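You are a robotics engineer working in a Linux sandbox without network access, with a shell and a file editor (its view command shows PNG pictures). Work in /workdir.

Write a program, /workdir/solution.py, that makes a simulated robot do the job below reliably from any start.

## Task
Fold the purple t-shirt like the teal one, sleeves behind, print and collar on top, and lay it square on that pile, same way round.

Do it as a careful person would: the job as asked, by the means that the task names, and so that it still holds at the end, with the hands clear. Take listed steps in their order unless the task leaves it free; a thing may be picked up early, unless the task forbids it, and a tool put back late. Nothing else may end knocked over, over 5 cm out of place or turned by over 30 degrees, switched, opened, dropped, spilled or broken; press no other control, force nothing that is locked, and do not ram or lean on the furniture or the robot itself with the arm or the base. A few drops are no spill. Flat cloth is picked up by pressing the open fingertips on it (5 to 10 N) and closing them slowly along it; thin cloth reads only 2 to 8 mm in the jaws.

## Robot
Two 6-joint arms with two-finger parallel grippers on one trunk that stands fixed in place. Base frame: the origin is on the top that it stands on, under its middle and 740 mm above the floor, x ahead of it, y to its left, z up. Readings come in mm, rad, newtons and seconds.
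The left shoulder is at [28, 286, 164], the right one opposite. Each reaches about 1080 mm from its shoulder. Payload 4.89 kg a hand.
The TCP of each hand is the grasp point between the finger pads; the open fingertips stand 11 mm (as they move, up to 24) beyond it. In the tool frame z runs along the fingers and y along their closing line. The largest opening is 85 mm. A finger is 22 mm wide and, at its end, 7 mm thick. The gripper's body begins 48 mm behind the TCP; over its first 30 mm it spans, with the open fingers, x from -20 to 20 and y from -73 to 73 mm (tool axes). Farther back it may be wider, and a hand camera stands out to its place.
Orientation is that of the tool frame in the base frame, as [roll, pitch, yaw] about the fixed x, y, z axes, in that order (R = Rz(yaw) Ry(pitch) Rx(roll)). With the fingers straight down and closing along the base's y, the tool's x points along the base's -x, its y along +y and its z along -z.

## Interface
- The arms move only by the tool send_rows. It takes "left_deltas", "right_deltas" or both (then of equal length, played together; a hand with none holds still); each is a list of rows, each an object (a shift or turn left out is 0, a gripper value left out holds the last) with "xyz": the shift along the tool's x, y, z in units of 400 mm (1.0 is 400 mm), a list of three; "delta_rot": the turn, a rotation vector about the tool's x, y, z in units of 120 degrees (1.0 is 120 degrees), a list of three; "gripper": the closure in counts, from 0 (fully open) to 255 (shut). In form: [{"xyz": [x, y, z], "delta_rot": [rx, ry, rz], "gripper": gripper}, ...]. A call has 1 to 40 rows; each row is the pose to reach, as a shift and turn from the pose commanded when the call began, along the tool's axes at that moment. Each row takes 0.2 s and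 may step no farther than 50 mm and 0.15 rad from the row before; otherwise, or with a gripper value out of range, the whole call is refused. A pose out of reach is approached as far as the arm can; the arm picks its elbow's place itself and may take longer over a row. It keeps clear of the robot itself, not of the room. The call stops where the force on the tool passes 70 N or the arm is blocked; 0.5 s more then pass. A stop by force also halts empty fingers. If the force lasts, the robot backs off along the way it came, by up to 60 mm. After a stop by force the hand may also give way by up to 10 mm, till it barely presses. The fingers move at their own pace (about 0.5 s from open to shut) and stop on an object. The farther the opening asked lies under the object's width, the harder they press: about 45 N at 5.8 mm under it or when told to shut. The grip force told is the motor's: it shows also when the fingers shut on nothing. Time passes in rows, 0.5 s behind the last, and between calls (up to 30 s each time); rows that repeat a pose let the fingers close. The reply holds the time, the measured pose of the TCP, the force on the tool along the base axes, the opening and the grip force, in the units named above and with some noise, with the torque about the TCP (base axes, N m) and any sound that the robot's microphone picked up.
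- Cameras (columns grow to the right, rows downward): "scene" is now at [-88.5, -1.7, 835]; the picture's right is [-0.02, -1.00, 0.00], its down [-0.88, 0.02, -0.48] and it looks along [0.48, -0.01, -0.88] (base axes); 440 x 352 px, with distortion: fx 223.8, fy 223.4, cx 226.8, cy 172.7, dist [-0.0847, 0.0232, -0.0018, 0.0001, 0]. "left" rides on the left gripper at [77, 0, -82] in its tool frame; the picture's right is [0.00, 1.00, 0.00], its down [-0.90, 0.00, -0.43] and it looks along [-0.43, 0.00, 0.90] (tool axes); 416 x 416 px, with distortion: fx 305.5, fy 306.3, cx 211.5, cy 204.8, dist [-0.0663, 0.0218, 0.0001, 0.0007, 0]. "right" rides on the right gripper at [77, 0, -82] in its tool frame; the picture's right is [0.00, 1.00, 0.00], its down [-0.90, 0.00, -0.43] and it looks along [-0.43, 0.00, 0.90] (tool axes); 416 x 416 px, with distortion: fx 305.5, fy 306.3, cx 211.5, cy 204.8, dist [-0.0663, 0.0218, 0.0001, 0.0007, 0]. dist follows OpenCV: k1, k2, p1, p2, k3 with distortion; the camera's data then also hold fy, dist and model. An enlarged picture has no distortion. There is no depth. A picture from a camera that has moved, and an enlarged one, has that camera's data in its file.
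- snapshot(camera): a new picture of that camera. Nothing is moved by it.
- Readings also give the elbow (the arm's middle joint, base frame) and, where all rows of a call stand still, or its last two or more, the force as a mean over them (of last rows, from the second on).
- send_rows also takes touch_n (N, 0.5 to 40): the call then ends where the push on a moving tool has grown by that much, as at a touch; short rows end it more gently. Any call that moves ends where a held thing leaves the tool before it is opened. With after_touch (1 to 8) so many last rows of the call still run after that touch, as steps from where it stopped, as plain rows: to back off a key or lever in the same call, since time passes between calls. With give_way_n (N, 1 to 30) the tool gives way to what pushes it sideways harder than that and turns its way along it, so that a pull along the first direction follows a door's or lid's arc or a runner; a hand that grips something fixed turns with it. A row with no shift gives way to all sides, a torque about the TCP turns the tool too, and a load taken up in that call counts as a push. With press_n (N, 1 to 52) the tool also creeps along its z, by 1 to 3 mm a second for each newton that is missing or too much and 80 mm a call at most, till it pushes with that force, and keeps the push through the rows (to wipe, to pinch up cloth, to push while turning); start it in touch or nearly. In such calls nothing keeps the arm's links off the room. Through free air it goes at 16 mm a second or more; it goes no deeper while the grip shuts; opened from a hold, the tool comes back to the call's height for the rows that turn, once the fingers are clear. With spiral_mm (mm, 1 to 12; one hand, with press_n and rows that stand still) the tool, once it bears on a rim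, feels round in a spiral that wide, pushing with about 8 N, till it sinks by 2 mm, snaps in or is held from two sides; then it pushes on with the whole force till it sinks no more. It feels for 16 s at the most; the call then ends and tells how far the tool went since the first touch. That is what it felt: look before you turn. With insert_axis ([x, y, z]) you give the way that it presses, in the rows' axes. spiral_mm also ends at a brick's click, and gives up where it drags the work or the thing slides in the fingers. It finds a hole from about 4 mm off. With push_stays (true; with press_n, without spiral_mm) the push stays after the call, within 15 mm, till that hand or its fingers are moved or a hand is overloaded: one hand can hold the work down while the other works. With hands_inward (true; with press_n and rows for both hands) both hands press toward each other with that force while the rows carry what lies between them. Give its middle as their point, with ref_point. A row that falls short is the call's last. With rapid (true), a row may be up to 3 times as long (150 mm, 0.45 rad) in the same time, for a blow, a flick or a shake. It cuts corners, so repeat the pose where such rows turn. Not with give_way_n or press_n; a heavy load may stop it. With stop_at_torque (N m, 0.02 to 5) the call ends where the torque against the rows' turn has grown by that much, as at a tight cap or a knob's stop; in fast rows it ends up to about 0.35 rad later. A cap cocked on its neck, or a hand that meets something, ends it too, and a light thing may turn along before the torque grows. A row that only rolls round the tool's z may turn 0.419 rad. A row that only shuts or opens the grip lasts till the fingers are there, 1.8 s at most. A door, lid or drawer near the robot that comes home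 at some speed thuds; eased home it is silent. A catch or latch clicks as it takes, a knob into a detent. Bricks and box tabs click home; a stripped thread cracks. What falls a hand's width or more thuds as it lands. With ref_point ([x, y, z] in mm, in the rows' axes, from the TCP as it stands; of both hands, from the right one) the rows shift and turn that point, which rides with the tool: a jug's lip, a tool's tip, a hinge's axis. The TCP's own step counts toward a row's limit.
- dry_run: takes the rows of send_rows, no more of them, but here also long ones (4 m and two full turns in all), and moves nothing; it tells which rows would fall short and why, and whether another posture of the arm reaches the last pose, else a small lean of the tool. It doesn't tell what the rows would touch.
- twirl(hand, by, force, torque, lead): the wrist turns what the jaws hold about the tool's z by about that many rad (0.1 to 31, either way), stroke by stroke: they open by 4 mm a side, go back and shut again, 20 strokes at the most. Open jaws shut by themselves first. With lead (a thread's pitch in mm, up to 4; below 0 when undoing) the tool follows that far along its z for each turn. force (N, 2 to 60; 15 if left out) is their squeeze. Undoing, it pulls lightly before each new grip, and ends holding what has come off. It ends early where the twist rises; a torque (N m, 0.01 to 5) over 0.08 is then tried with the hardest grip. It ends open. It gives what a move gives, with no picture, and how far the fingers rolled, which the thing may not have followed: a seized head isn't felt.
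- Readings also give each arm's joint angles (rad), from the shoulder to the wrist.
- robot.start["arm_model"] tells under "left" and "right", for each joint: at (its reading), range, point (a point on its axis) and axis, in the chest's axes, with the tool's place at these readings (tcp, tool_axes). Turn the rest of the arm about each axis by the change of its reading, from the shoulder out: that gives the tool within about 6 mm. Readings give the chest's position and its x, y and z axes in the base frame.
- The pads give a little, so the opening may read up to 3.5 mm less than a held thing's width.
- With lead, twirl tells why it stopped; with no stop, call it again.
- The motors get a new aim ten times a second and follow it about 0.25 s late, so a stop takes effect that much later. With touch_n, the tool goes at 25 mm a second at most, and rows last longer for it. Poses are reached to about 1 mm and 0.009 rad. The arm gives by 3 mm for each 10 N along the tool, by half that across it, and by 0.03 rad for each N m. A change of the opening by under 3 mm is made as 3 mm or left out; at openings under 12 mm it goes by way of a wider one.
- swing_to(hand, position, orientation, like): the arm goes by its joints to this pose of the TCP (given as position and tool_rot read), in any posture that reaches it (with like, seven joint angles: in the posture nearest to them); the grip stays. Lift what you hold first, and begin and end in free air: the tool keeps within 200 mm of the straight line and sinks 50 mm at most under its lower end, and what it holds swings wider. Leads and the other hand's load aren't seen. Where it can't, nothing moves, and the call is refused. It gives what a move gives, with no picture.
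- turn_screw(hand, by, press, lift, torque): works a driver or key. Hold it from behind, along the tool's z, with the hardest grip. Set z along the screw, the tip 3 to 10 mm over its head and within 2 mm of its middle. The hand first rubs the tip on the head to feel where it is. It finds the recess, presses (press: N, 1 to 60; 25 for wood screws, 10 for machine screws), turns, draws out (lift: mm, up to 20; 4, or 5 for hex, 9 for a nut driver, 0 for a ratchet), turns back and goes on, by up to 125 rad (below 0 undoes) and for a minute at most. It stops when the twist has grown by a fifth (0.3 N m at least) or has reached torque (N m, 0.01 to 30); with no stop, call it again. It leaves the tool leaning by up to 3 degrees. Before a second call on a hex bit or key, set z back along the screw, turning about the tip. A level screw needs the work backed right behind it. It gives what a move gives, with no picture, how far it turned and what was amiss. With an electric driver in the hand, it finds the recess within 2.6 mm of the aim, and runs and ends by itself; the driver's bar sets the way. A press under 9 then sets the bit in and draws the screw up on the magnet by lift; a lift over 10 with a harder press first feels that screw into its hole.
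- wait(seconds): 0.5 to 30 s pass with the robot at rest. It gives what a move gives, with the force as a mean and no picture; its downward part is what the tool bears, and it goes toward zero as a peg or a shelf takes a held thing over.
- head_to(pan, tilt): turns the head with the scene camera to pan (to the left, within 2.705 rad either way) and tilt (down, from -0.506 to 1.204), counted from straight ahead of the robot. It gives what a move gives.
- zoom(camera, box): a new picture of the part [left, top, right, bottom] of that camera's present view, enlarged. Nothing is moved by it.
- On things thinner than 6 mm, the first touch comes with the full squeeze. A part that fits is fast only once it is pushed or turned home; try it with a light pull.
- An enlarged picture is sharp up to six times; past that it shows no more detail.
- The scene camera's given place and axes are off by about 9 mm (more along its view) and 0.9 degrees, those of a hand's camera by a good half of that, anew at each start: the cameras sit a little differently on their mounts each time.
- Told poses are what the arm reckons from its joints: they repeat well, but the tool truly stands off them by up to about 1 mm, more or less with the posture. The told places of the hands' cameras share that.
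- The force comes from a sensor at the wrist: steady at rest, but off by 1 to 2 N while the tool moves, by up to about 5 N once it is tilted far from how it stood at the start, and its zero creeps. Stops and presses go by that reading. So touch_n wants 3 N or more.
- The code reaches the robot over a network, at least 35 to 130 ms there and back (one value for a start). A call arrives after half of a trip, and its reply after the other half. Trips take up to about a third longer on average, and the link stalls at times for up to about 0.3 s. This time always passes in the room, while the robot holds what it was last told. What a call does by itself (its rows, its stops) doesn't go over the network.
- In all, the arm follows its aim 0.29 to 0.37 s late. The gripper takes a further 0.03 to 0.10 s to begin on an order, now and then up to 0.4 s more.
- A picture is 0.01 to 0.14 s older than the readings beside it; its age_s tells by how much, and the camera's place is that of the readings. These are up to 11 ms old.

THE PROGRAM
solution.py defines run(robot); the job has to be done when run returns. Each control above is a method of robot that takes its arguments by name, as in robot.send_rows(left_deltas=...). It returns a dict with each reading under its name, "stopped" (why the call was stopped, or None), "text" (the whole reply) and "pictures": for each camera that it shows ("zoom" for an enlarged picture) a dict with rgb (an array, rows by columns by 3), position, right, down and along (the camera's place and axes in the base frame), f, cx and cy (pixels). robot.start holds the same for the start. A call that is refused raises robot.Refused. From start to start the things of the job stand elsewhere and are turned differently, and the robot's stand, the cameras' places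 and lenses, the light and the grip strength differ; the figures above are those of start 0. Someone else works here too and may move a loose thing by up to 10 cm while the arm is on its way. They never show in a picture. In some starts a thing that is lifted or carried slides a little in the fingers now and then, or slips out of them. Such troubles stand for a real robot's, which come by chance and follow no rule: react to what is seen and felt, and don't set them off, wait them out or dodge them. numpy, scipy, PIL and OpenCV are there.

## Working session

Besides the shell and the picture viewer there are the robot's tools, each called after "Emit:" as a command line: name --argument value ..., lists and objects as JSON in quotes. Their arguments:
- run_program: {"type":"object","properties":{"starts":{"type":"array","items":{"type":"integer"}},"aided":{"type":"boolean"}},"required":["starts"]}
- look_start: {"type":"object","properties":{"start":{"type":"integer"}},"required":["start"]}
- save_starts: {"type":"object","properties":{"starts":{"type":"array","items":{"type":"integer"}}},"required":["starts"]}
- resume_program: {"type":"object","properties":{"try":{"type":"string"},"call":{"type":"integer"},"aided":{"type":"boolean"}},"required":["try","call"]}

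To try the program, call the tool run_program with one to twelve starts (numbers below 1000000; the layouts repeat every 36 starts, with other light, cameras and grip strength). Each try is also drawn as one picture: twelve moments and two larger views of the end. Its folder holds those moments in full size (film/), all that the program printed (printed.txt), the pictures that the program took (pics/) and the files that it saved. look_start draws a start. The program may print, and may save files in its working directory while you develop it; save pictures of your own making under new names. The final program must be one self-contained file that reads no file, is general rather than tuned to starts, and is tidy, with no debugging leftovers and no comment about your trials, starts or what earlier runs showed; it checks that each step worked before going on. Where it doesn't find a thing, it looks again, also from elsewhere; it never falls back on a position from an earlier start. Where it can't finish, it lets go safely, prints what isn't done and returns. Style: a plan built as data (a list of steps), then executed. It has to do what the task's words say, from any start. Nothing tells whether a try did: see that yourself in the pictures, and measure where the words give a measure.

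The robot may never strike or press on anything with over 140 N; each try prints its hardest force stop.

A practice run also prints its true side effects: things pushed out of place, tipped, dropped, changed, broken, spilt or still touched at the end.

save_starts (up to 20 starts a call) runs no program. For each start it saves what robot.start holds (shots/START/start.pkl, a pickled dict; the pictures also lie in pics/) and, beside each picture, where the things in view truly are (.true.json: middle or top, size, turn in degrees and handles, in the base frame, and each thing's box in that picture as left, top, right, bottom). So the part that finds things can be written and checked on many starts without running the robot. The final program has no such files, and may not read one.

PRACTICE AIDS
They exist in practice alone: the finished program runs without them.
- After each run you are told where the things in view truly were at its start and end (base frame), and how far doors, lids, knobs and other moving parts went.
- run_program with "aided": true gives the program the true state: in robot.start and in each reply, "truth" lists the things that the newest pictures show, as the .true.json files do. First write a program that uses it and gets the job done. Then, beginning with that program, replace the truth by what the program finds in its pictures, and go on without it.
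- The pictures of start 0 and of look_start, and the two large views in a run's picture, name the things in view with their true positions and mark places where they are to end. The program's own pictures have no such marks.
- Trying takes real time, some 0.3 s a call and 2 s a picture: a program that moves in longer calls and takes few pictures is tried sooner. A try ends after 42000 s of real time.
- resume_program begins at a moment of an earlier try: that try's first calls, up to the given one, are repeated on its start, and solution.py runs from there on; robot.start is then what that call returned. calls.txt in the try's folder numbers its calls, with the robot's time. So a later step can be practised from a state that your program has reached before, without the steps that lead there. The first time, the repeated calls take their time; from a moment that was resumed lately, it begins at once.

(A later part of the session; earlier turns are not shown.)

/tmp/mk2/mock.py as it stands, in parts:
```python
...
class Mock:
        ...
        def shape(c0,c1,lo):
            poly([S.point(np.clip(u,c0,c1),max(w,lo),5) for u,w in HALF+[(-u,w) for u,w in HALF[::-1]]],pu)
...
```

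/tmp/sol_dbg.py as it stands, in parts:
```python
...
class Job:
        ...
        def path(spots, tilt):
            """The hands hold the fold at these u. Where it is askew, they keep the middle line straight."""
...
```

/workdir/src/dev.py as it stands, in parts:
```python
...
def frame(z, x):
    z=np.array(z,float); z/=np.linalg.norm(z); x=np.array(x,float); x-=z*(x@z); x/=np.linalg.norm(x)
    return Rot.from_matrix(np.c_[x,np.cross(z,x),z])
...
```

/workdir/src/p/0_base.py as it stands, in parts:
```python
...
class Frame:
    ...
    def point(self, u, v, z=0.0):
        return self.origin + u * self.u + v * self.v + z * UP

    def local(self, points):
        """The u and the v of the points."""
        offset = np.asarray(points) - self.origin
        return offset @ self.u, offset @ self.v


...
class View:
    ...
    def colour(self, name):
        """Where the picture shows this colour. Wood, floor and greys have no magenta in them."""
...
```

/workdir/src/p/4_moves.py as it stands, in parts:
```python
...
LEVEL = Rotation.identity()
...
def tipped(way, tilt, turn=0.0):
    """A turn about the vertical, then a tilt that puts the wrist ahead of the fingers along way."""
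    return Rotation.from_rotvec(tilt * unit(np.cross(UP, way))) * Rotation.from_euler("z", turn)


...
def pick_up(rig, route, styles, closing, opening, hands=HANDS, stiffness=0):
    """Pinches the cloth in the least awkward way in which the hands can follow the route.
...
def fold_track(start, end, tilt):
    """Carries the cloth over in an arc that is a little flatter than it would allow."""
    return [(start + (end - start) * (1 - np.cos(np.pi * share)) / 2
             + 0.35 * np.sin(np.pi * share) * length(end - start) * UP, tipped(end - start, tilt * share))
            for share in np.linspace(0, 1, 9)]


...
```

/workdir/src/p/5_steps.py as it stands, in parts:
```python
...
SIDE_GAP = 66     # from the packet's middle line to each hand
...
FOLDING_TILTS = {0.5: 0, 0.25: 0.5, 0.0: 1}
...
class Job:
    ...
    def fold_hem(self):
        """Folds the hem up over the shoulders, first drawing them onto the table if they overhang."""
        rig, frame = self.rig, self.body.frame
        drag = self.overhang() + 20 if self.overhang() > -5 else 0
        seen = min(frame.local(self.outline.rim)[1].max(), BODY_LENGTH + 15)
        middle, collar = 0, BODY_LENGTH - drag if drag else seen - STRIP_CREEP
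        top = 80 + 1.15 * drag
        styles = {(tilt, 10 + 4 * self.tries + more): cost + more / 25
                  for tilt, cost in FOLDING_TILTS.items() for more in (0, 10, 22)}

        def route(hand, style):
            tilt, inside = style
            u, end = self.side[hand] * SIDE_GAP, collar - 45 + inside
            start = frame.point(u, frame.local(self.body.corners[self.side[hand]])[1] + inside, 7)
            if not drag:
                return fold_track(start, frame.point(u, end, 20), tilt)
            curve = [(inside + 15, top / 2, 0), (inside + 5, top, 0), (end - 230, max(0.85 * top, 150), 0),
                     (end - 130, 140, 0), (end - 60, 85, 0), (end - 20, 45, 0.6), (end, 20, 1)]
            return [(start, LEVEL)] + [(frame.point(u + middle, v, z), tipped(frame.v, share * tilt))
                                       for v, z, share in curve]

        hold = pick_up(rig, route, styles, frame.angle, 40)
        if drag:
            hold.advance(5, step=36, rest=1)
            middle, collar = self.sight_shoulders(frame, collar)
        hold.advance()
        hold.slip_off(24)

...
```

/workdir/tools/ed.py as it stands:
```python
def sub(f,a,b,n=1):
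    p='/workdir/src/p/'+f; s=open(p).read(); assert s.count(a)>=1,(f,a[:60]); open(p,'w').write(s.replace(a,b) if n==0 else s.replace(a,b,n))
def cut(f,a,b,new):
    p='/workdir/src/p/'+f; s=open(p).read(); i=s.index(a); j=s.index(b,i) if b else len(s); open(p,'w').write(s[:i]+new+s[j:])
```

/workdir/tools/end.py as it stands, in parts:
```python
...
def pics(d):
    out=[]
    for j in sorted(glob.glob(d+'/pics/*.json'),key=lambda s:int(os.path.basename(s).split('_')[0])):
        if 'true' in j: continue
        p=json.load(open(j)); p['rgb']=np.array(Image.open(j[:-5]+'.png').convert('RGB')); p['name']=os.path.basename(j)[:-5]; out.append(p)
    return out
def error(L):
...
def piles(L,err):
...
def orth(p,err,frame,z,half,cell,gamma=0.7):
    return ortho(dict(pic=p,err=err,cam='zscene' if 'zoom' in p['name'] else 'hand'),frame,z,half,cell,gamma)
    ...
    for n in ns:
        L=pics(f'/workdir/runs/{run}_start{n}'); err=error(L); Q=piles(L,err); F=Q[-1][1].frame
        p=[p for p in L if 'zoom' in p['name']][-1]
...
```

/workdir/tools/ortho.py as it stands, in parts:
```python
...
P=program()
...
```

View /workdir/view/b.png

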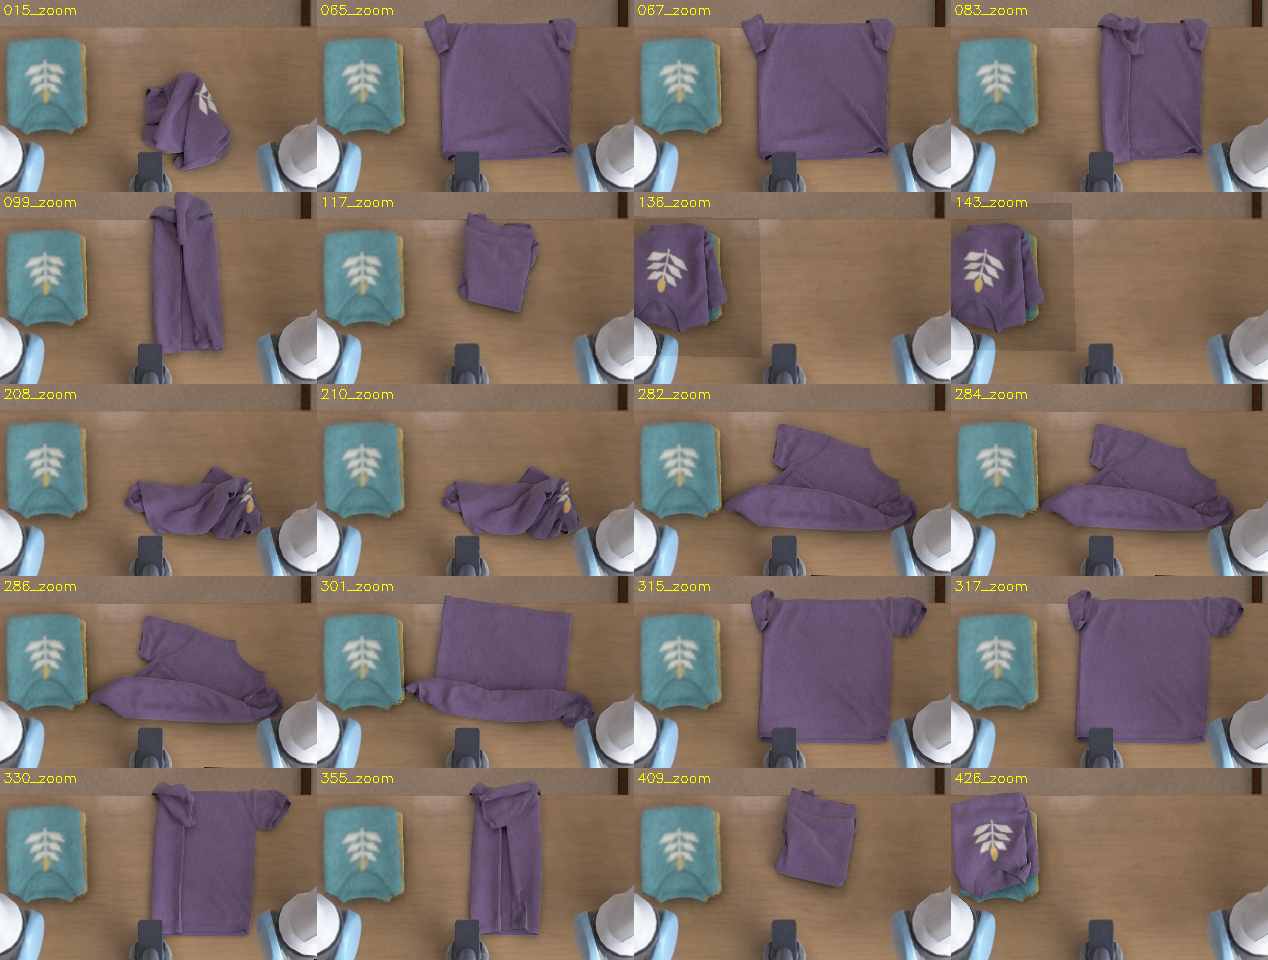

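```bash
cd /workdir; ls runs/039_start209/pics | grep png | sed -n 1,400p | tr '\n' ' ' | cut -c1-1800; echo; cat tools/stk.py; cat tools/ortho.py; sed -n 70,100p runs/039_start209/calls.txt
```

```text
000_left.png 000_right.png 000_scene.png 002_scene.png 004_zoom.png 005_zoom.png 008_zoom.png 009_zoom.png 011_zoom.png 012_zoom.png 013_zoom.png 014_zoom.png 015_zoom.png 018_right.png 020_right.png 030_left.png 032_left.png 034_left.png 037_left.png 046_zoom.png 048_zoom.png 049_zoom.png 050_zoom.png 064_zoom.png 065_zoom.png 066_zoom.png 067_zoom.png 068_zoom.png 069_zoom.png 082_zoom.png 083_zoom.png 084_zoom.png 085_zoom.png 098_zoom.png 099_zoom.png 111_left.png 112_right.png 116_zoom.png 117_zoom.png 126_zoom.png 127_zoom.png 131_zoom.png 135_zoom.png 136_zoom.png 139_left.png 142_zoom.png 143_zoom.png 145_right.png 147_right.png 165_left.png 167_left.png 169_left.png 172_left.png 174_left.png 176_left.png 178_left.png 180_left.png 183_left.png 185_left.png 187_left.png 189_left.png 193_left.png 195_left.png 197_left.png 199_left.png 207_zoom.png 208_zoom.png 209_zoom.png 210_zoom.png 212_right.png 214_right.png 223_left.png 225_left.png 227_left.png 229_left.png 232_left.png 234_left.png 236_left.png 238_left.png 240_left.png 243_left.png 245_left.png 247_left.png 249_left.png 251_left.png 253_left.png 255_left.png 258_left.png 260_left.png 262_left.png 267_left.png 269_left.png 271_left.png 274_left.png 281_zoom.png 282_zoom.png 283_zoom.png 284_zoom.png 285_zoom.png 286_zoom.png 300_zoom.png 301_zoom.png 302_zoom.png 303_zoom.png 314_zoom.png 315_zoom.png 316_zoom.png 317_zoom.png 318_zoom.png 319_zoom.png 329_zoom.png 330_zoom.png 331_zoom.png 332_zoom.png 354_zoom.png 355_zoom.png 403_left.png 404_right.png 408_zoom.png 409_zoom.png 417_zoom.png 418_zoom.png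 421_zoom.png 425_zoom.png 426_zoom.png 

import sys; sys.path.insert(0,'/workdir/tools')
from end import *
# stk.py RUN... : packet before and after the first stacking
def shirt(p,err,z):
    v=P['View'](p,err); return P['Outline'](v,v.colour('purple'),z,'s')
A=[]
for run in sys.argv[1].split(','):
  for d in sorted(glob.glob(f'/workdir/runs/{run}_start*')):
    n=d.split('start')[-1]; L=pics(d); err=error(L); Q=piles(L[:30],err)
    if not Q: print(n,'no pile'); continue
    F=Q[0][1].frame
    Z=[p for p in L if 'zoom' in p['name']]
    close=[b for a,b in zip(Z,Z[1:]) if int(a['name'].split('_')[0])+1==int(b['name'].split('_')[0]) and a['f']<460 and P['View'](b,err).colour('purple').mean()>0.08]
    for a,b in zip(close,close[1:]):
        try: o=shirt(b,err,62); o0=shirt(a,err,12)
        except Exception: continue
        if P['length']((o.middle-F.origin)[:2])<60 and P['length']((o0.middle-F.origin)[:2])>120: break
    else: print(n,'none'); continue
    edge=P['find_table_edge'](P['View'](Z[4],err)); site=P['choose_site'](edge,Q[0][1])
    fr,slope=P['find_packet'](o0,site.angle); u0,v0=fr.local(o0.rim); u,v=F.local(o.rim)
    mid=np.abs(u)<50
    print(f"{n} edge {edge:.0f} site {np.degrees(site.angle):.0f} pile {F.origin[:2].round()} fold at {fr.origin[:2].round()} slope {slope:.2f} L0 {v0.max():.0f} W0 {np.ptp(u0):.0f} | top {v.max()-114.5:.0f} bottom {-v.min()-114.5:.0f} L {np.ptp(v):.0f} shift {(v.max()+v.min())/2:.0f} side {(u.max()+u.min())/2:.0f}")
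    im=orth(a,err,P['Frame'](fr.point(0,115),fr.angle),12,(130,150),1.3); cv2.putText(im,n,(3,16),0,0.55,(255,255,0),1)
    im2=orth(b,err,F,62,(130,150),1.3); c=1.3; h,ww=im2.shape[:2]
    cv2.rectangle(im2,(int(ww/2-94.5/c),int(h/2-114.5/c)),(int(ww/2+94.5/c),int(h/2+114.5/c)),(255,255,0),1)
    A.append(np.hstack([im,im2]))
m=4; A+=[A[0]*0]*(-len(A)%m)
cv2.imwrite('/workdir/view/b.png',np.vstack([np.hstack(A[i:i+m]) for i in range(0,len(A),m)])[...,::-1])
import pickle,sys,numpy as np,cv2,glob,importlib.util
def program():
    ns={}
    exec(''.join(open(f).read() for f in sorted(glob.glob('/workdir/src/p/*.py'))),ns); return ns
P=program()
def kept(run): return pickle.load(open(f'/workdir/runs/{run}/kept.pkl','rb'))
def view(k): return P['View'](k['pic'],k['err'] if k['cam'] in('zscene','scene') and k['err'] is not None else np.zeros(6))
def ortho(k,frame,z,half=(170,170),cell=1.0,gamma=0.7):
    us=np.arange(half[0],-half[0],-cell); vs=np.arange(half[1],-half[1],-cell)
    pts=frame.origin+vs[:,None,None]*frame.v+us[None,:,None]*frame.u+z*np.array([0,0,1.])
    im=view(k).sample(k['pic']['rgb'],pts)
    return (255*(im.clip(0,255)/255)**gamma).astype(np.uint8).copy()
70 106.8 s zoom
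71 107.0 s dry_run
72 107.1 s dry_run
73 107.2 s dry_run
74 111.5 s send_rows
75 113.9 s send_rows
76 121.2 s send_rows
77 123.5 s send_rows
78 125.3 s send_rows
79 129.2 s send_rows
80 129.2 s zoom
81 129.3 s zoom
82 129.6 s dry_run
83 129.7 s dry_run
84 129.8 s dry_run
85 129.9 s dry_run
86 130.1 s dry_run
87 133.6 s send_rows
88 136.0 s send_rows
89 139.3 s send_rows
90 143.7 s send_rows
91 143.7 s snapshot
92 143.8 s snapshot
93 145.6 s send_rows
94 147.3 s send_rows
95 149.7 s send_rows
96 149.7 s zoom
97 149.8 s zoom
98 150.3 s dry_run
99 150.4 s dry_run
100 153.3 s send_rows
```

```bash
cd /workdir; cat > tools/drag.py <<'E'
import sys; sys.path.insert(0,'/workdir/tools')
from end import *
# drag.py RUN:start,... : strip, both hand views in mid-drag, packet, pile
rows=[]
num=lambda p:int(p['name'].split('_')[0])
for it in sys.argv[1].split(','):
    run,n=it.split(':'); L=pics(f'/workdir/runs/{run}_start{n}'); err=error(L)
    Z=[p for p in L if 'zoom' in p['name']]; edge=P['find_table_edge'](P['View'](Z[4],err))
    for i,(a,b) in enumerate(zip(L,L[1:])):
        if a['name'].endswith('left') and b['name'].endswith('right') and num(a)+1==num(b) and num(a)>5:
            strip=L[i-1]; packet=L[i+3]
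            o=P['Outline'](P['View'](strip,err),P['View'](strip,err).colour('purple'),8,'s')
            F=P['Frame'](P['vec'](edge-165,o.middle[1]),0.0); A=[]
            for p,z in((strip,8),(a,5),(b,5),(packet,12)):
                im=orth(p,err,F,z,(170,230),1.35); cv2.putText(im,f"{n} {p['name']}",(3,14),0,0.45,(255,255,0),1); A.append(im)
            fin=[p for p in L[i+4:i+10] if 'zoom' in p['name']]
            Q=piles(L[:30],err); G=Q[0][1].frame
            im=orth(fin[min(4,len(fin)-1)],err,G,62,(170,230),1.35); c=1.35; h,ww=im.shape[:2]
            cv2.rectangle(im,(int(ww/2-94.5/c),int(h/2-114.5/c)),(int(ww/2+94.5/c),int(h/2+114.5/c)),(255,255,0),1); A.append(im)
            rows.append(np.hstack(A))
cv2.imwrite('/workdir/view/b.png',np.vstack(rows)[...,::-1])
E
python3 tools/drag.py 039:209,033:173,033:195,032:159
```

```text
(no output)
```

View /workdir/view/b.png

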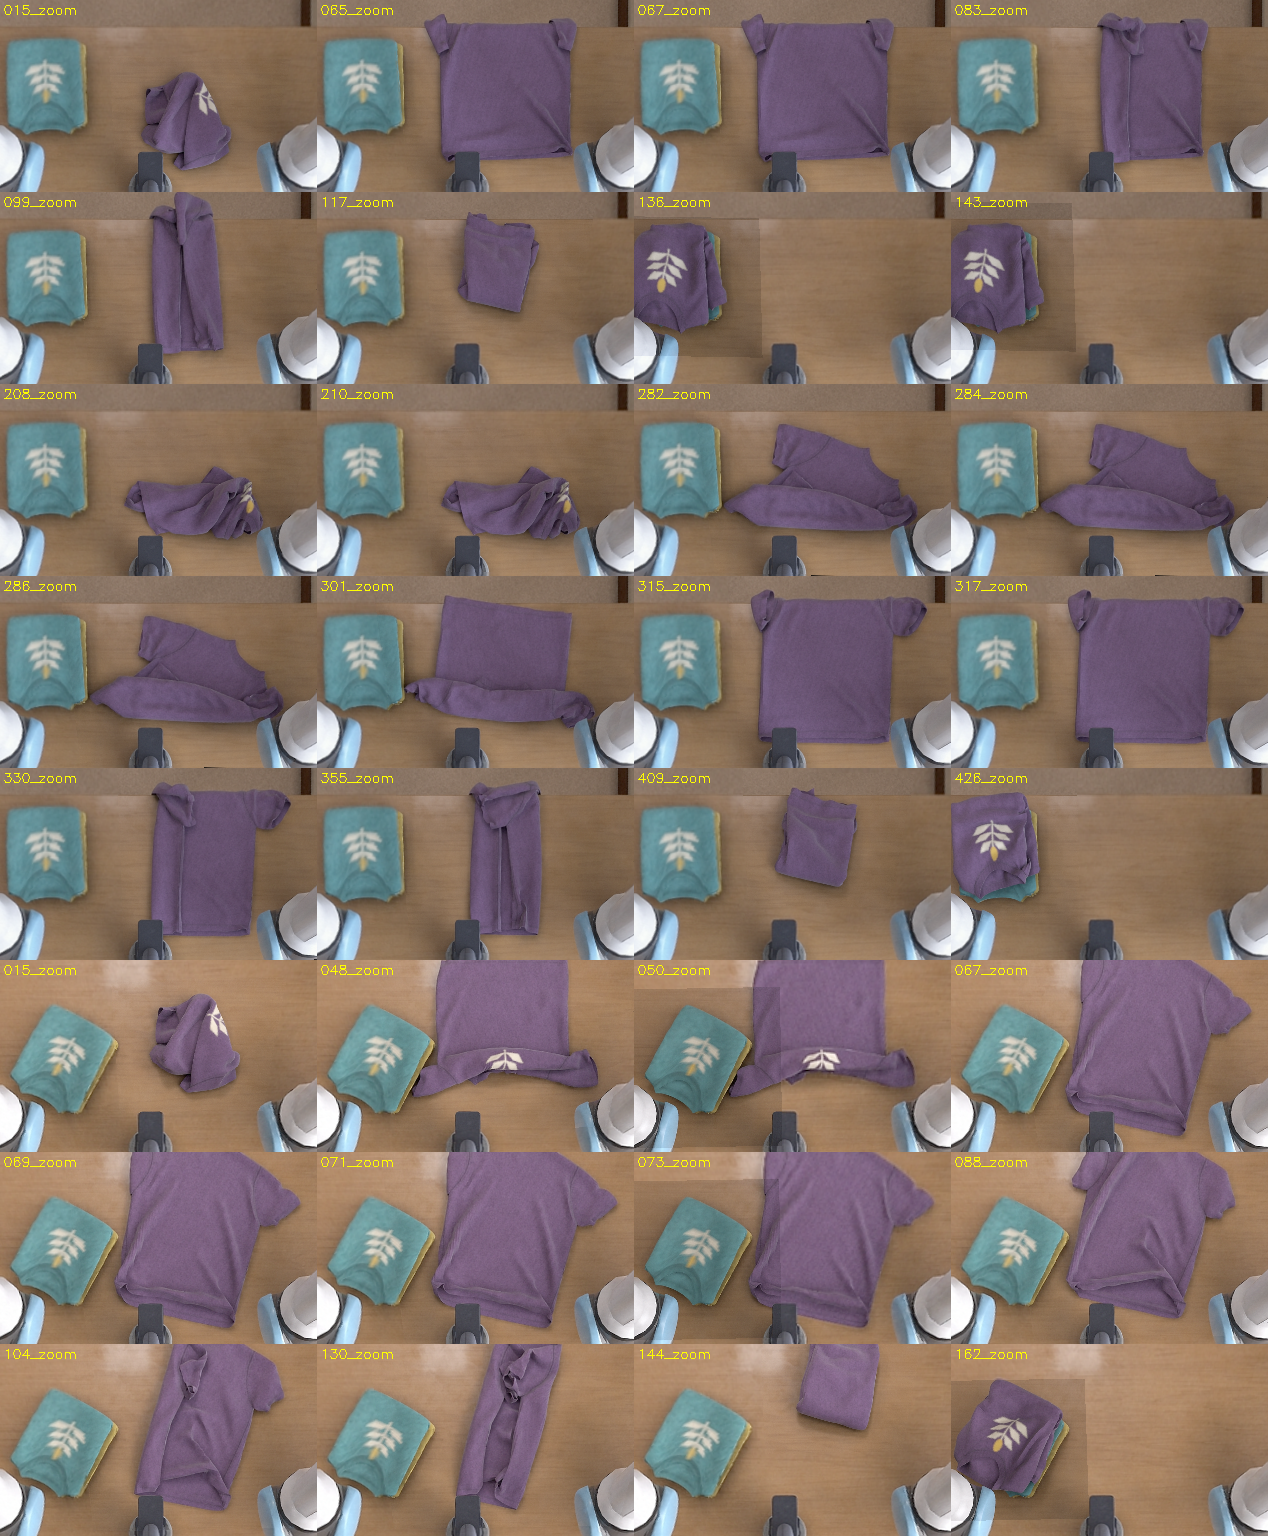

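```bash
cd /workdir; python3 tools/drag.py 033:192,032:156,032:157,030:146,030:151; grep -l "inside" src/p_old*/5_steps.py; for f in src/p_old{6,7,8,9,10,11,12}/5_steps.py; do echo $f; grep -n "collar - \|inside =" $f | cut -c1-150; done; for d in runs/031_* runs/029_*; do [ -f $d/log.txt ] && echo $d $(grep -E '^site' $d/log.txt | tail -1 | cut -d' ' -f2) $(grep -A1 'fold_hem send_rows . P' $d/log.txt | grep WAYS | sed -E 's/np.float64//g' | cut -c1-150); done
```

```text
src/p_old10/5_steps.py
src/p_old11/5_steps.py
src/p_old12/5_steps.py
src/p_old13/5_steps.py
src/p_old4/5_steps.py
src/p_old5/5_steps.py
src/p_old6/5_steps.py
src/p_old7/5_steps.py
src/p_old8/5_steps.py
src/p_old9/5_steps.py
src/p_old6/5_steps.py
338:            tilt, inside = style
339:            u, end = self.side[hand] * SIDE_GAP, collar - 42 + inside
src/p_old7/5_steps.py
341:            tilt, inside = style
342:            u, end = self.side[hand] * SIDE_GAP, collar - 45 + inside
src/p_old8/5_steps.py
360:            tilt, inside = style
361:            u, end = self.side[hand] * SIDE_GAP, collar - 45 + inside
src/p_old9/5_steps.py
372:            tilt, inside = style
373:            u, end = self.side[hand] * SIDE_GAP, collar - 45 + inside
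src/p_old10/5_steps.py
383:            tilt, inside = style
384:            u, end = self.side[hand] * SIDE_GAP, collar - 45 + inside
src/p_old11/5_steps.py
440:            tilt, inside = style
441:            u, end = self.side[hand] * SIDE_GAP, collar - 45 + inside
src/p_old12/5_steps.py
441:            tilt, inside = style
442:            u, end = self.side[hand] * SIDE_GAP, collar - 45 + inside
runs/031_start101 398.0 WAYS [('l', (0.5, 32), [0.1, 1.0], [0.0, 0.0], (0.1)), ('r', (0.5, 10), [-0.1, -1.0], [0.0, 0.0], (-0.8))]
runs/031_start104 350.0
runs/031_start84 450.0 WAYS [('l', (0.5, 10), [0.2, 1.0], [0.0, 0.0], (-0.8)), ('r', (0.5, 10), [-0.2, -1.0], [0.0, 0.0], (-0.8))]
runs/031_start85 448.0 WAYS [('l', (0.5, 10), [-0.0, 1.0], [0.0, 0.0], (-0.8)), ('r', (0.5, 10), [0.0, -1.0], [0.0, 0.0], (-0.8))]
runs/031_start86 596.0 WAYS [('l', (0.5, 10), [-0.0, 1.0], [0.0, 0.0], (-0.8)), ('r', (0.5, 10), [0.0, -1.0], [0.0, 0.0], (-0.8))]
runs/031_start87 400.0
runs/031_start88 498.0 WAYS [('l', (0.5, 20), [-0.0, 1.0], [0.0, 0.0], (-0.4)), ('r', (0.5, 10), [0.0, -1.0], [0.0, 0.0], (-0.8))]
runs/031_start89 500.0 WAYS [('l', (0.5, 10), [-0.1, 1.0], [0.0, 0.0], (-0.8)), ('r', (0.5, 10), [0.1, -1.0], [0.0, 0.0], (-0.8))]
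runs/031_start90 644.0
runs/031_start91 498.0 WAYS [('l', (0.5, 10), [0.1, 1.0], [0.0, 0.0], (-0.8)), ('r', (0.5, 10), [-0.1, -1.0], [0.0, 0.0], (-0.8))]
runs/031_start92 598.0 WAYS [('l', (0.5, 10), [-0.1, 1.0], [0.0, 0.0], (-0.8)), ('r', (0.5, 10), [0.1, -1.0], [0.0, 0.0], (-0.7))]
runs/031_start93 646.0
runs/029_start108 548.0 WAYS [('l', (0.5, 10), [0.1, 1.0], [0.0, 0.0], (-0.8)), ('r', (0.5, 10), [-0.1, -1.0], [0.0, 0.0], (-0.8))] WAYS [('l', (0.5, 10), [0.0, 1.0], [0.0, 0.0], (-0.8)), ('r', (0.5, 10), [-0.0, -1.0], [0.0, 0.0], (-0.8))]
runs/029_start110 450.0 WAYS [('l', (0.5, 10), [-0.0, 1.0], [0.0, 0.0], (-0.8)), ('r', (0.5, 10), [0.0, -1.0], [0.0, 0.0], (-0.8))]
runs/029_start112 598.0 WAYS [('l', (0.5, 10), [-0.0, 1.0], [0.0, 0.0], (-0.8)), ('r', (0.5, 10), [0.0, -1.0], [0.0, 0.0], (-0.8))] WAYS [('l', (0.5, 10), [-0.0, 1.0], [0.0, 0.0], (-0.8)), ('r', (0.5, 10), [0.0, -1.0], [0.0, 0.0], (-0.8))]
runs/029_start114 498.0 WAYS [('l', (0.5, 10), [0.3, 1.0], [0.0, 0.0], (-0.7)), ('r', (0.5, 10), [-0.3, -1.0], [0.0, 0.0], (-0.8))]
runs/029_start115 450.0 WAYS [('l', (0.5, 10), [-0.1, 1.0], [0.0, 0.0], (-0.8)), ('r', (0.5, 10), [0.1, -1.0], [0.01, -0.13], (-0.2))]
runs/029_start117 548.0 WAYS [('l', (0.5, 10), [0.1, 1.0], [0.0, 0.0], (-0.8)), ('r', (0.5, 10), [-0.1, -1.0], [0.0, 0.0], (-0.8))] WAYS [('l', (0.5, 10), [0.1, 1.0], [0.0, 0.0], (-0.8)), ('r', (0.5, 10), [-0.1, -1.0], [0.0, 0.0], (-0.8))]
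runs/029_start120 448.0 WAYS [('l', (0.5, 10), [0.2, 1.0], [0.0, 0.0], (-0.8)), ('r', (0.5, 10), [-0.2, -1.0], [0.0, 0.0], (-0.8))]
runs/029_start121 448.0 WAYS [('l', (0.5, 10), [0.1, 1.0], [0.0, 0.0], (-0.8)), ('r', (0.5, 10), [-0.1, -1.0], [0.0, 0.0], (-0.8))]
runs/029_start123 400.0 WAYS [('l', (0.5, 32), [-0.0, 1.0], [0.0, 0.0], (0.1)), ('r', (0.5, 10), [0.0, -1.0], [0.0, 0.0], (-0.8))] WAYS [('l', (0.5, 10), [-0.0, 1.0], [0.0, 0.0], (-0.8)), ('r', (0.5, 10), [0.0, -1.0], [0.0, 0.0], (-0.8))]
runs/029_start129 648.0 WAYS [('l', (0.0, 10), [0.3, 1.0], [0.0, 0.0], (0.9)), ('r', (0.5, 10), [-0.3, -1.0], [0.0, 0.0], (-0.7))]
runs/029_start137 400.0 WAYS [('l', (0.5, 20), [-0.2, 1.0], [0.0, 0.0], (-0.4)), ('r', (0.5, 10), [0.2, -1.0], [0.0, 0.0], (-0.8))]
runs/029_start140 350.0
```

View /workdir/view/b.png

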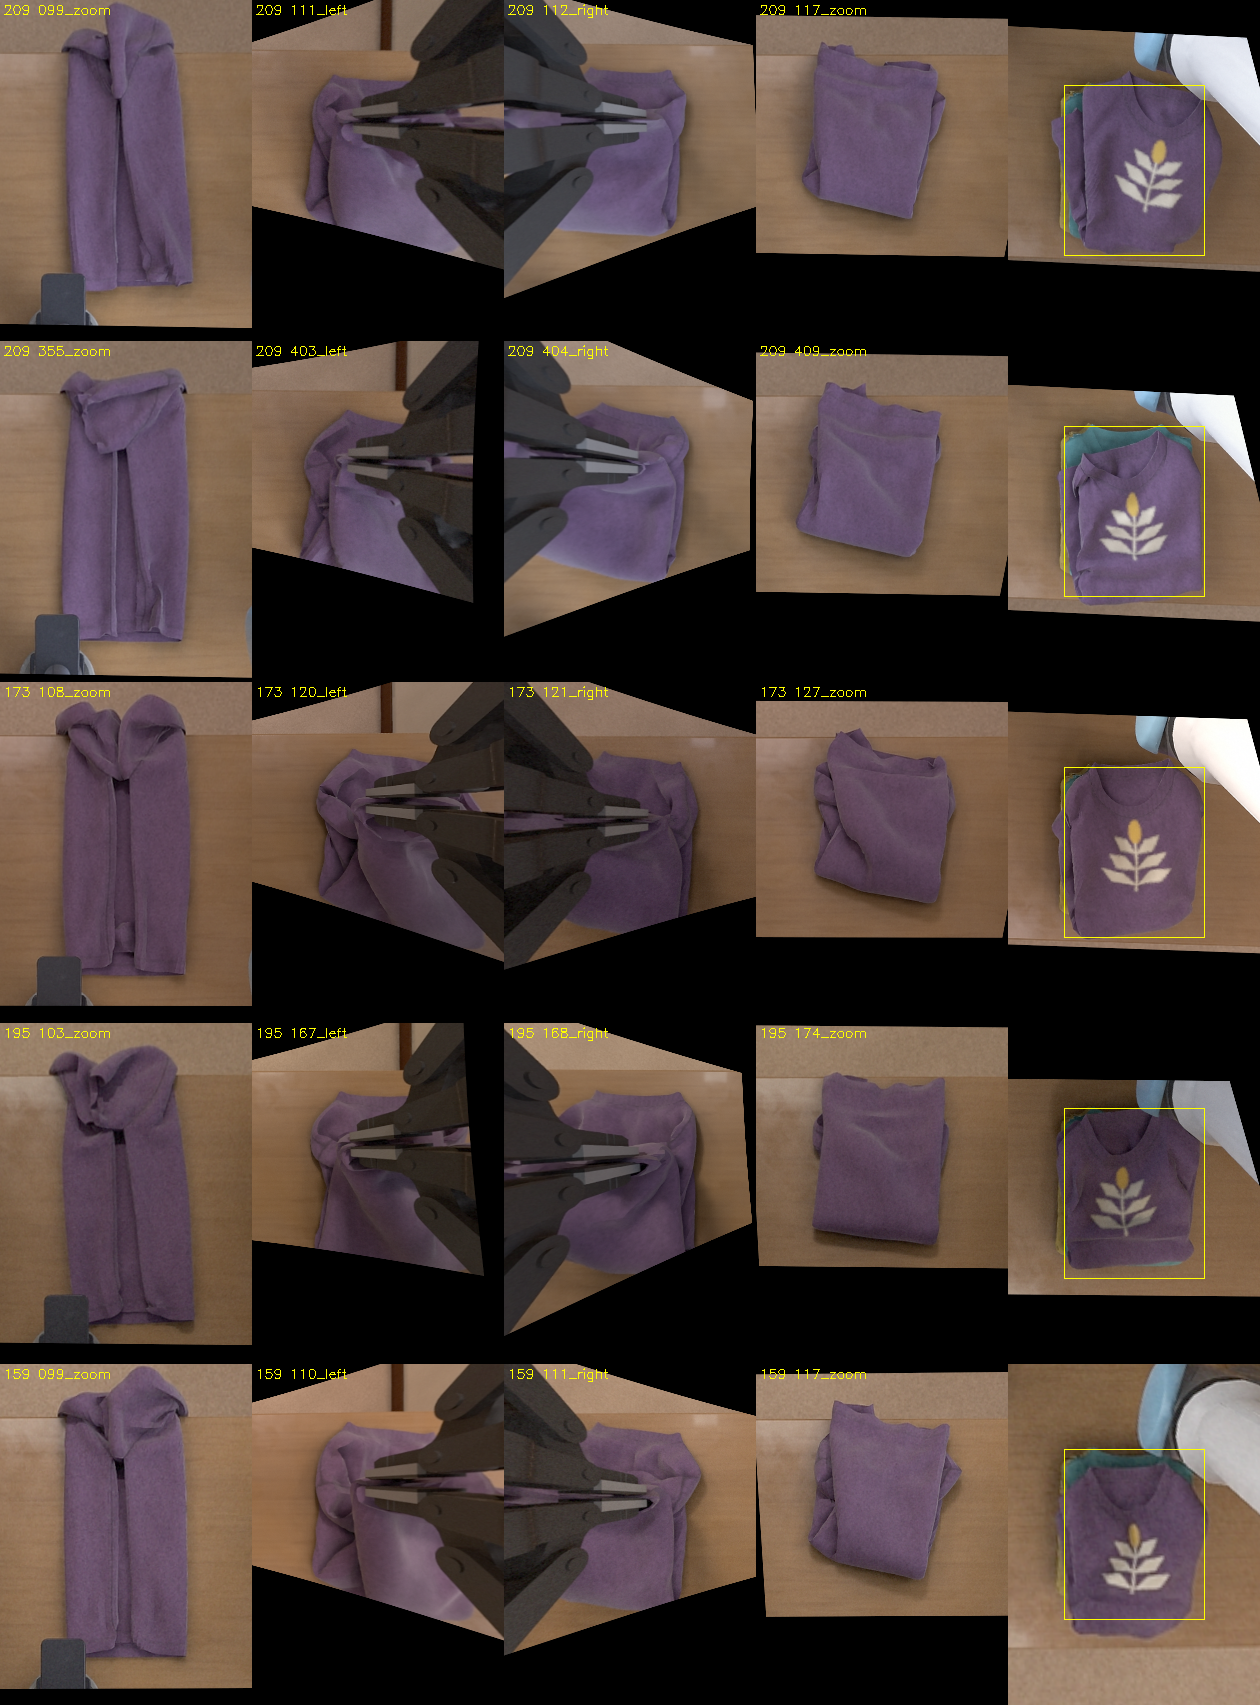

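```bash
cd /workdir; python3 - <<'E'
import sys; sys.path.insert(0,'tools')
from ed import *
cut('5_steps.py','''        top = 80 + 1.15 * drag
''','''        hold = pick_up(rig, route, styles, frame.angle, 40)''','''        styles = {(tilt, 10 + 4 * self.tries + more): cost + more / 25
                  for tilt, cost in FOLDING_TILTS.items() for more in (0, 10, 22)}

        def route(hand, style):
            """A hand that grips farther inside has less cloth, so it goes neither as high nor as far."""
            tilt, inside = style
            u, end, top = self.side[hand] * SIDE_GAP, collar - 25 - inside, 87 + 1.15 * drag - 0.7 * inside
            start = frame.point(u, frame.local(self.body.corners[self.side[hand]])[1] + inside, 7)
            if not drag:
                return fold_track(start, frame.point(u, end, 20), tilt)
            curve = [(inside + 15, top / 2, 0), (inside + 5, top, 0),
                     (max(end - 230, inside + 5), max(0.85 * top, 150), 0),
                     (end - 130, 140, 0), (end - 60, 85, 0), (end - 20, 45, 0.6), (end, 20, 1)]
            return [(start, LEVEL)] + [(frame.point(u + middle, v, z), tipped(frame.v, share * tilt))
                                       for v, z, share in curve]

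''')
E
python3 tools/stk.py 039
```

```text
200 edge 598 site 0 pile [418. 305.] fold at [355. -62.] slope 0.06 L0 216 W0 181 | top 12 bottom 12 L 252 shift 0 side -3
201 edge 646 site 168 pile [ 246. -228.] fold at [394. 113.] slope 0.01 L0 222 W0 184 | top -2 bottom 3 L 231 shift -3 side 3
202 edge 598 site -4 pile [285. 260.] fold at [348. -81.] slope -0.10 L0 225 W0 184 | top 16 bottom 5 L 250 shift 5 side 2
203 edge 598 site 0 pile [272. 272.] fold at [355. -40.] slope -0.05 L0 214 W0 177 | top 10 bottom 1 L 240 shift 4 side 5
204 edge 546 site 0 pile [302. 326.] fold at [292. -29.] slope 0.03 L0 212 W0 182 | top 11 bottom 3 L 243 shift 4 side 2
205 edge 596 site -4 pile [298. 277.] fold at [345. -70.] slope 0.02 L0 215 W0 176 | top 17 bottom -1 L 245 shift 9 side 6
206 edge 500 site 0 pile [296. 374.] fold at [276. -10.] slope -0.01 L0 220 W0 184 | top 6 bottom 2 L 237 shift 2 side 5
207 edge 548 site 0 pile [324. 309.] fold at [304. -41.] slope -0.00 L0 222 W0 184 | top 8 bottom 7 L 244 shift 0 side 3
208 edge 500 site -8 pile [260. 280.] fold at [271. -49.] slope -0.02 L0 224 W0 180 | top 10 bottom 2 L 241 shift 4 side -6
209 edge 400 site 0 pile [241. 243.] fold at [188. -54.] slope -0.12 L0 211 W0 182 | top 19 bottom -3 L 245 shift 11 side -3
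210 edge 498 site -16 pile [209. 206.] fold at [ 271. -113.] slope 0.09 L0 210 W0 176 | top 3 bottom 2 L 234 shift 1 side -4
211 edge 548 site 0 pile [299. 302.] fold at [300. -40.] slope 0.02 L0 224 W0 185 | top 22 bottom 4 L 255 shift 9 side 7
```

View /workdir/view/b.png

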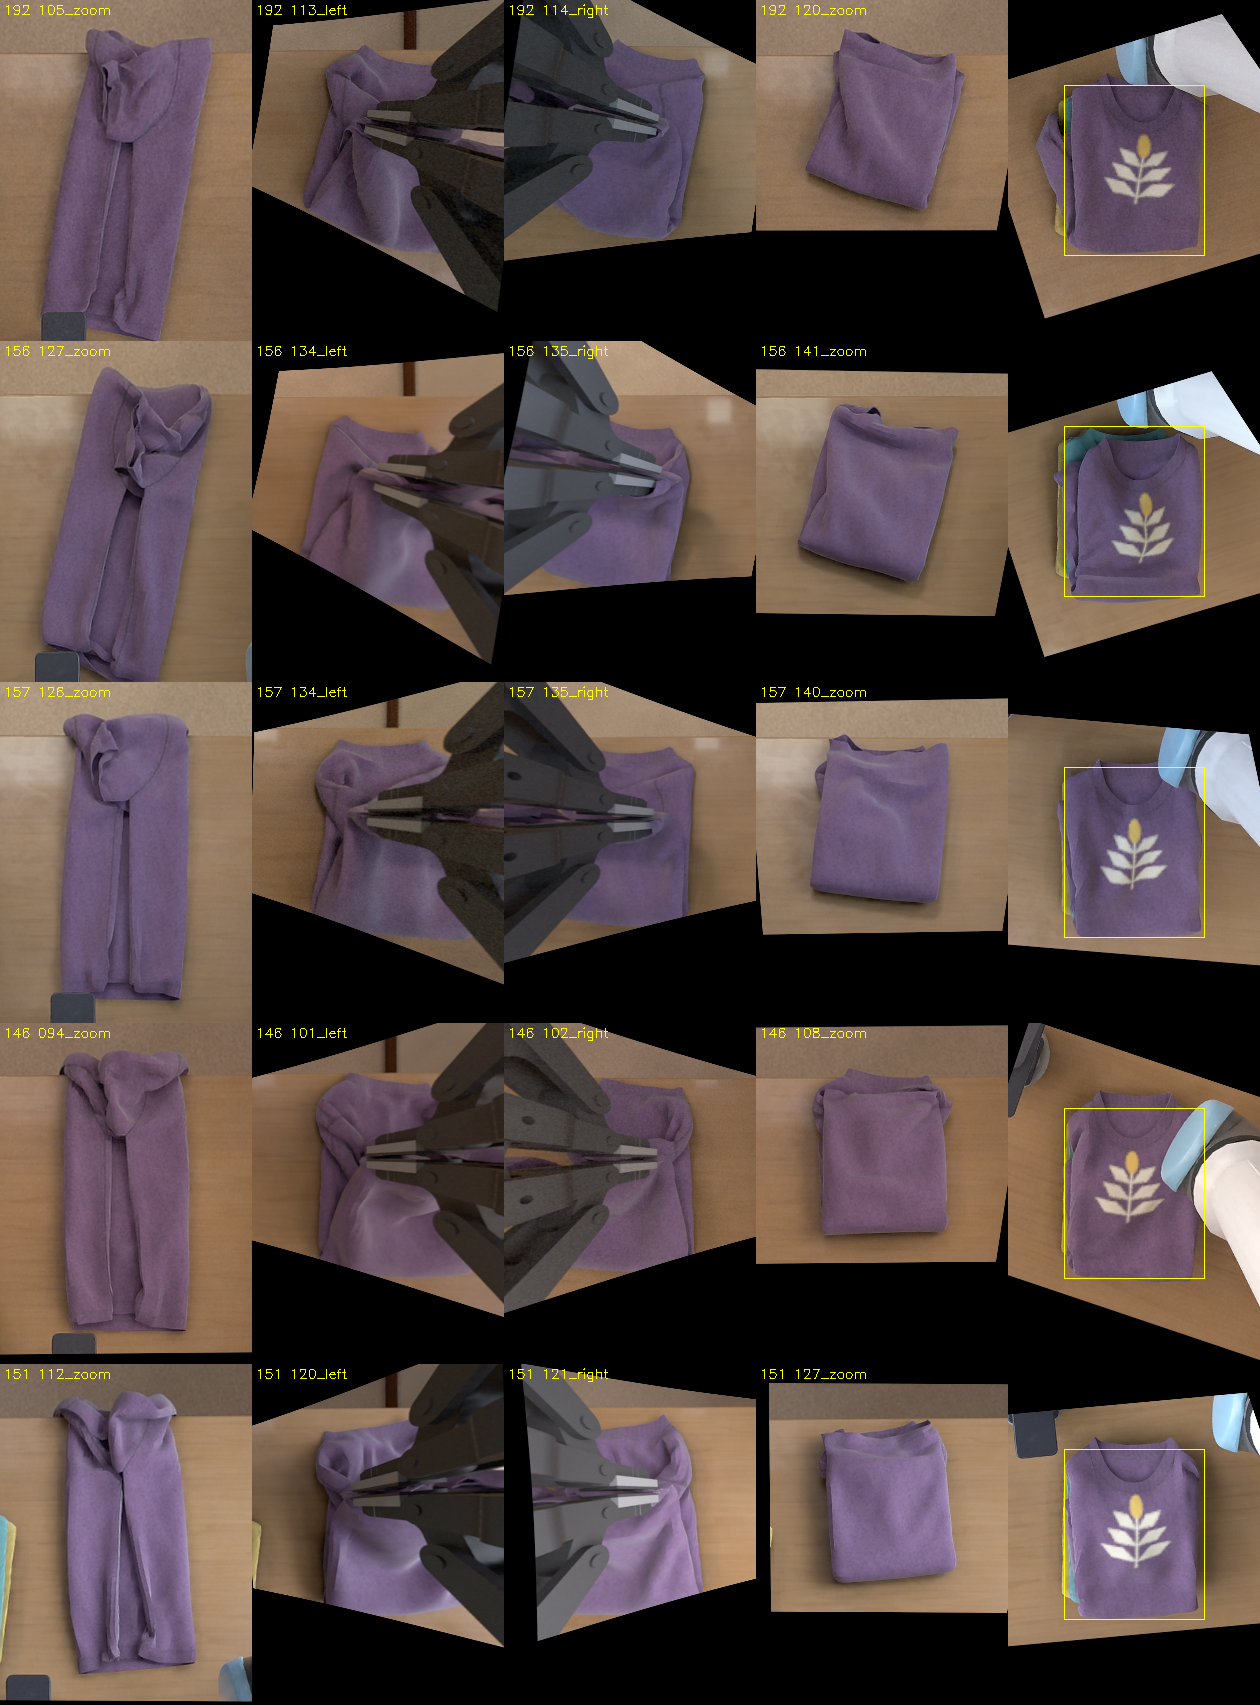

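```bash
cd /workdir; cat tools/sheet.py | head -20; ls runs/039_start202/pics | grep png | head -40 | tr '\n' ' '; python3 - <<'E'
import cv2,numpy as np,glob,os
d='/workdir/runs/039_start202/pics/'
F=sorted(glob.glob(d+'*.png'),key=lambda s:int(os.path.basename(s).split('_')[0]))
F=[f for f in F if 14<=int(os.path.basename(f).split('_')[0])<=110][:30]
A=[]
for f in F:
    im=cv2.imread(f); k=260/max(im.shape[:2]); im=cv2.resize(im,None,fx=k,fy=k); c=np.zeros((260,260,3),np.uint8); c[:im.shape[0],:im.shape[1]]=(255*(im/255)**0.75); cv2.putText(c,os.path.basename(f)[:-4],(3,14),0,0.45,(0,255,255),1); A.append(c)
A+=[A[0]*0]*(-len(A)%6)
cv2.imwrite('/workdir/view/b.png',np.vstack([np.hstack(A[i:i+6]) for i in range(0,len(A),6)]))
E
```

```text
import cv2,numpy as np,sys
# sheet.py cols size files...
m=int(sys.argv[1]); S=int(sys.argv[2]); A=[]
for f in sys.argv[3:]:
    im=cv2.imread(f); s=S/max(im.shape[:2]); im=cv2.resize(im,None,fx=s,fy=s,interpolation=cv2.INTER_AREA)
    im=(255*(im/255.)**0.7).astype(np.uint8)
    c=np.zeros((S,S,3),np.uint8); c[:im.shape[0],:im.shape[1]]=im; cv2.putText(c,f.split('start')[-1].replace('/pics','').replace('/film','')[:-4],(3,16),0,0.5,(0,255,255),1); A.append(c)
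A+=[A[0]*0]*(-len(A)%m)
cv2.imwrite('/workdir/view/b.png',np.vstack([np.hstack(A[i:i+m]) for i in range(0,len(A),m)]))
000_left.png 000_right.png 000_scene.png 002_scene.png 004_zoom.png 005_zoom.png 008_zoom.png 009_zoom.png 011_zoom.png 012_zoom.png 013_zoom.png 014_zoom.png 015_zoom.png 018_right.png 020_right.png 030_left.png 032_left.png 034_left.png 037_left.png 039_left.png 041_left.png 044_left.png 046_left.png 048_left.png 051_left.png 053_left.png 055_left.png 059_left.png 061_left.png 063_left.png 066_left.png 075_zoom.png 076_zoom.png 077_zoom.png 078_zoom.png 083_zoom.png 084_zoom.png 100_zoom.png 101_zoom.png 102_zoom.png 
```

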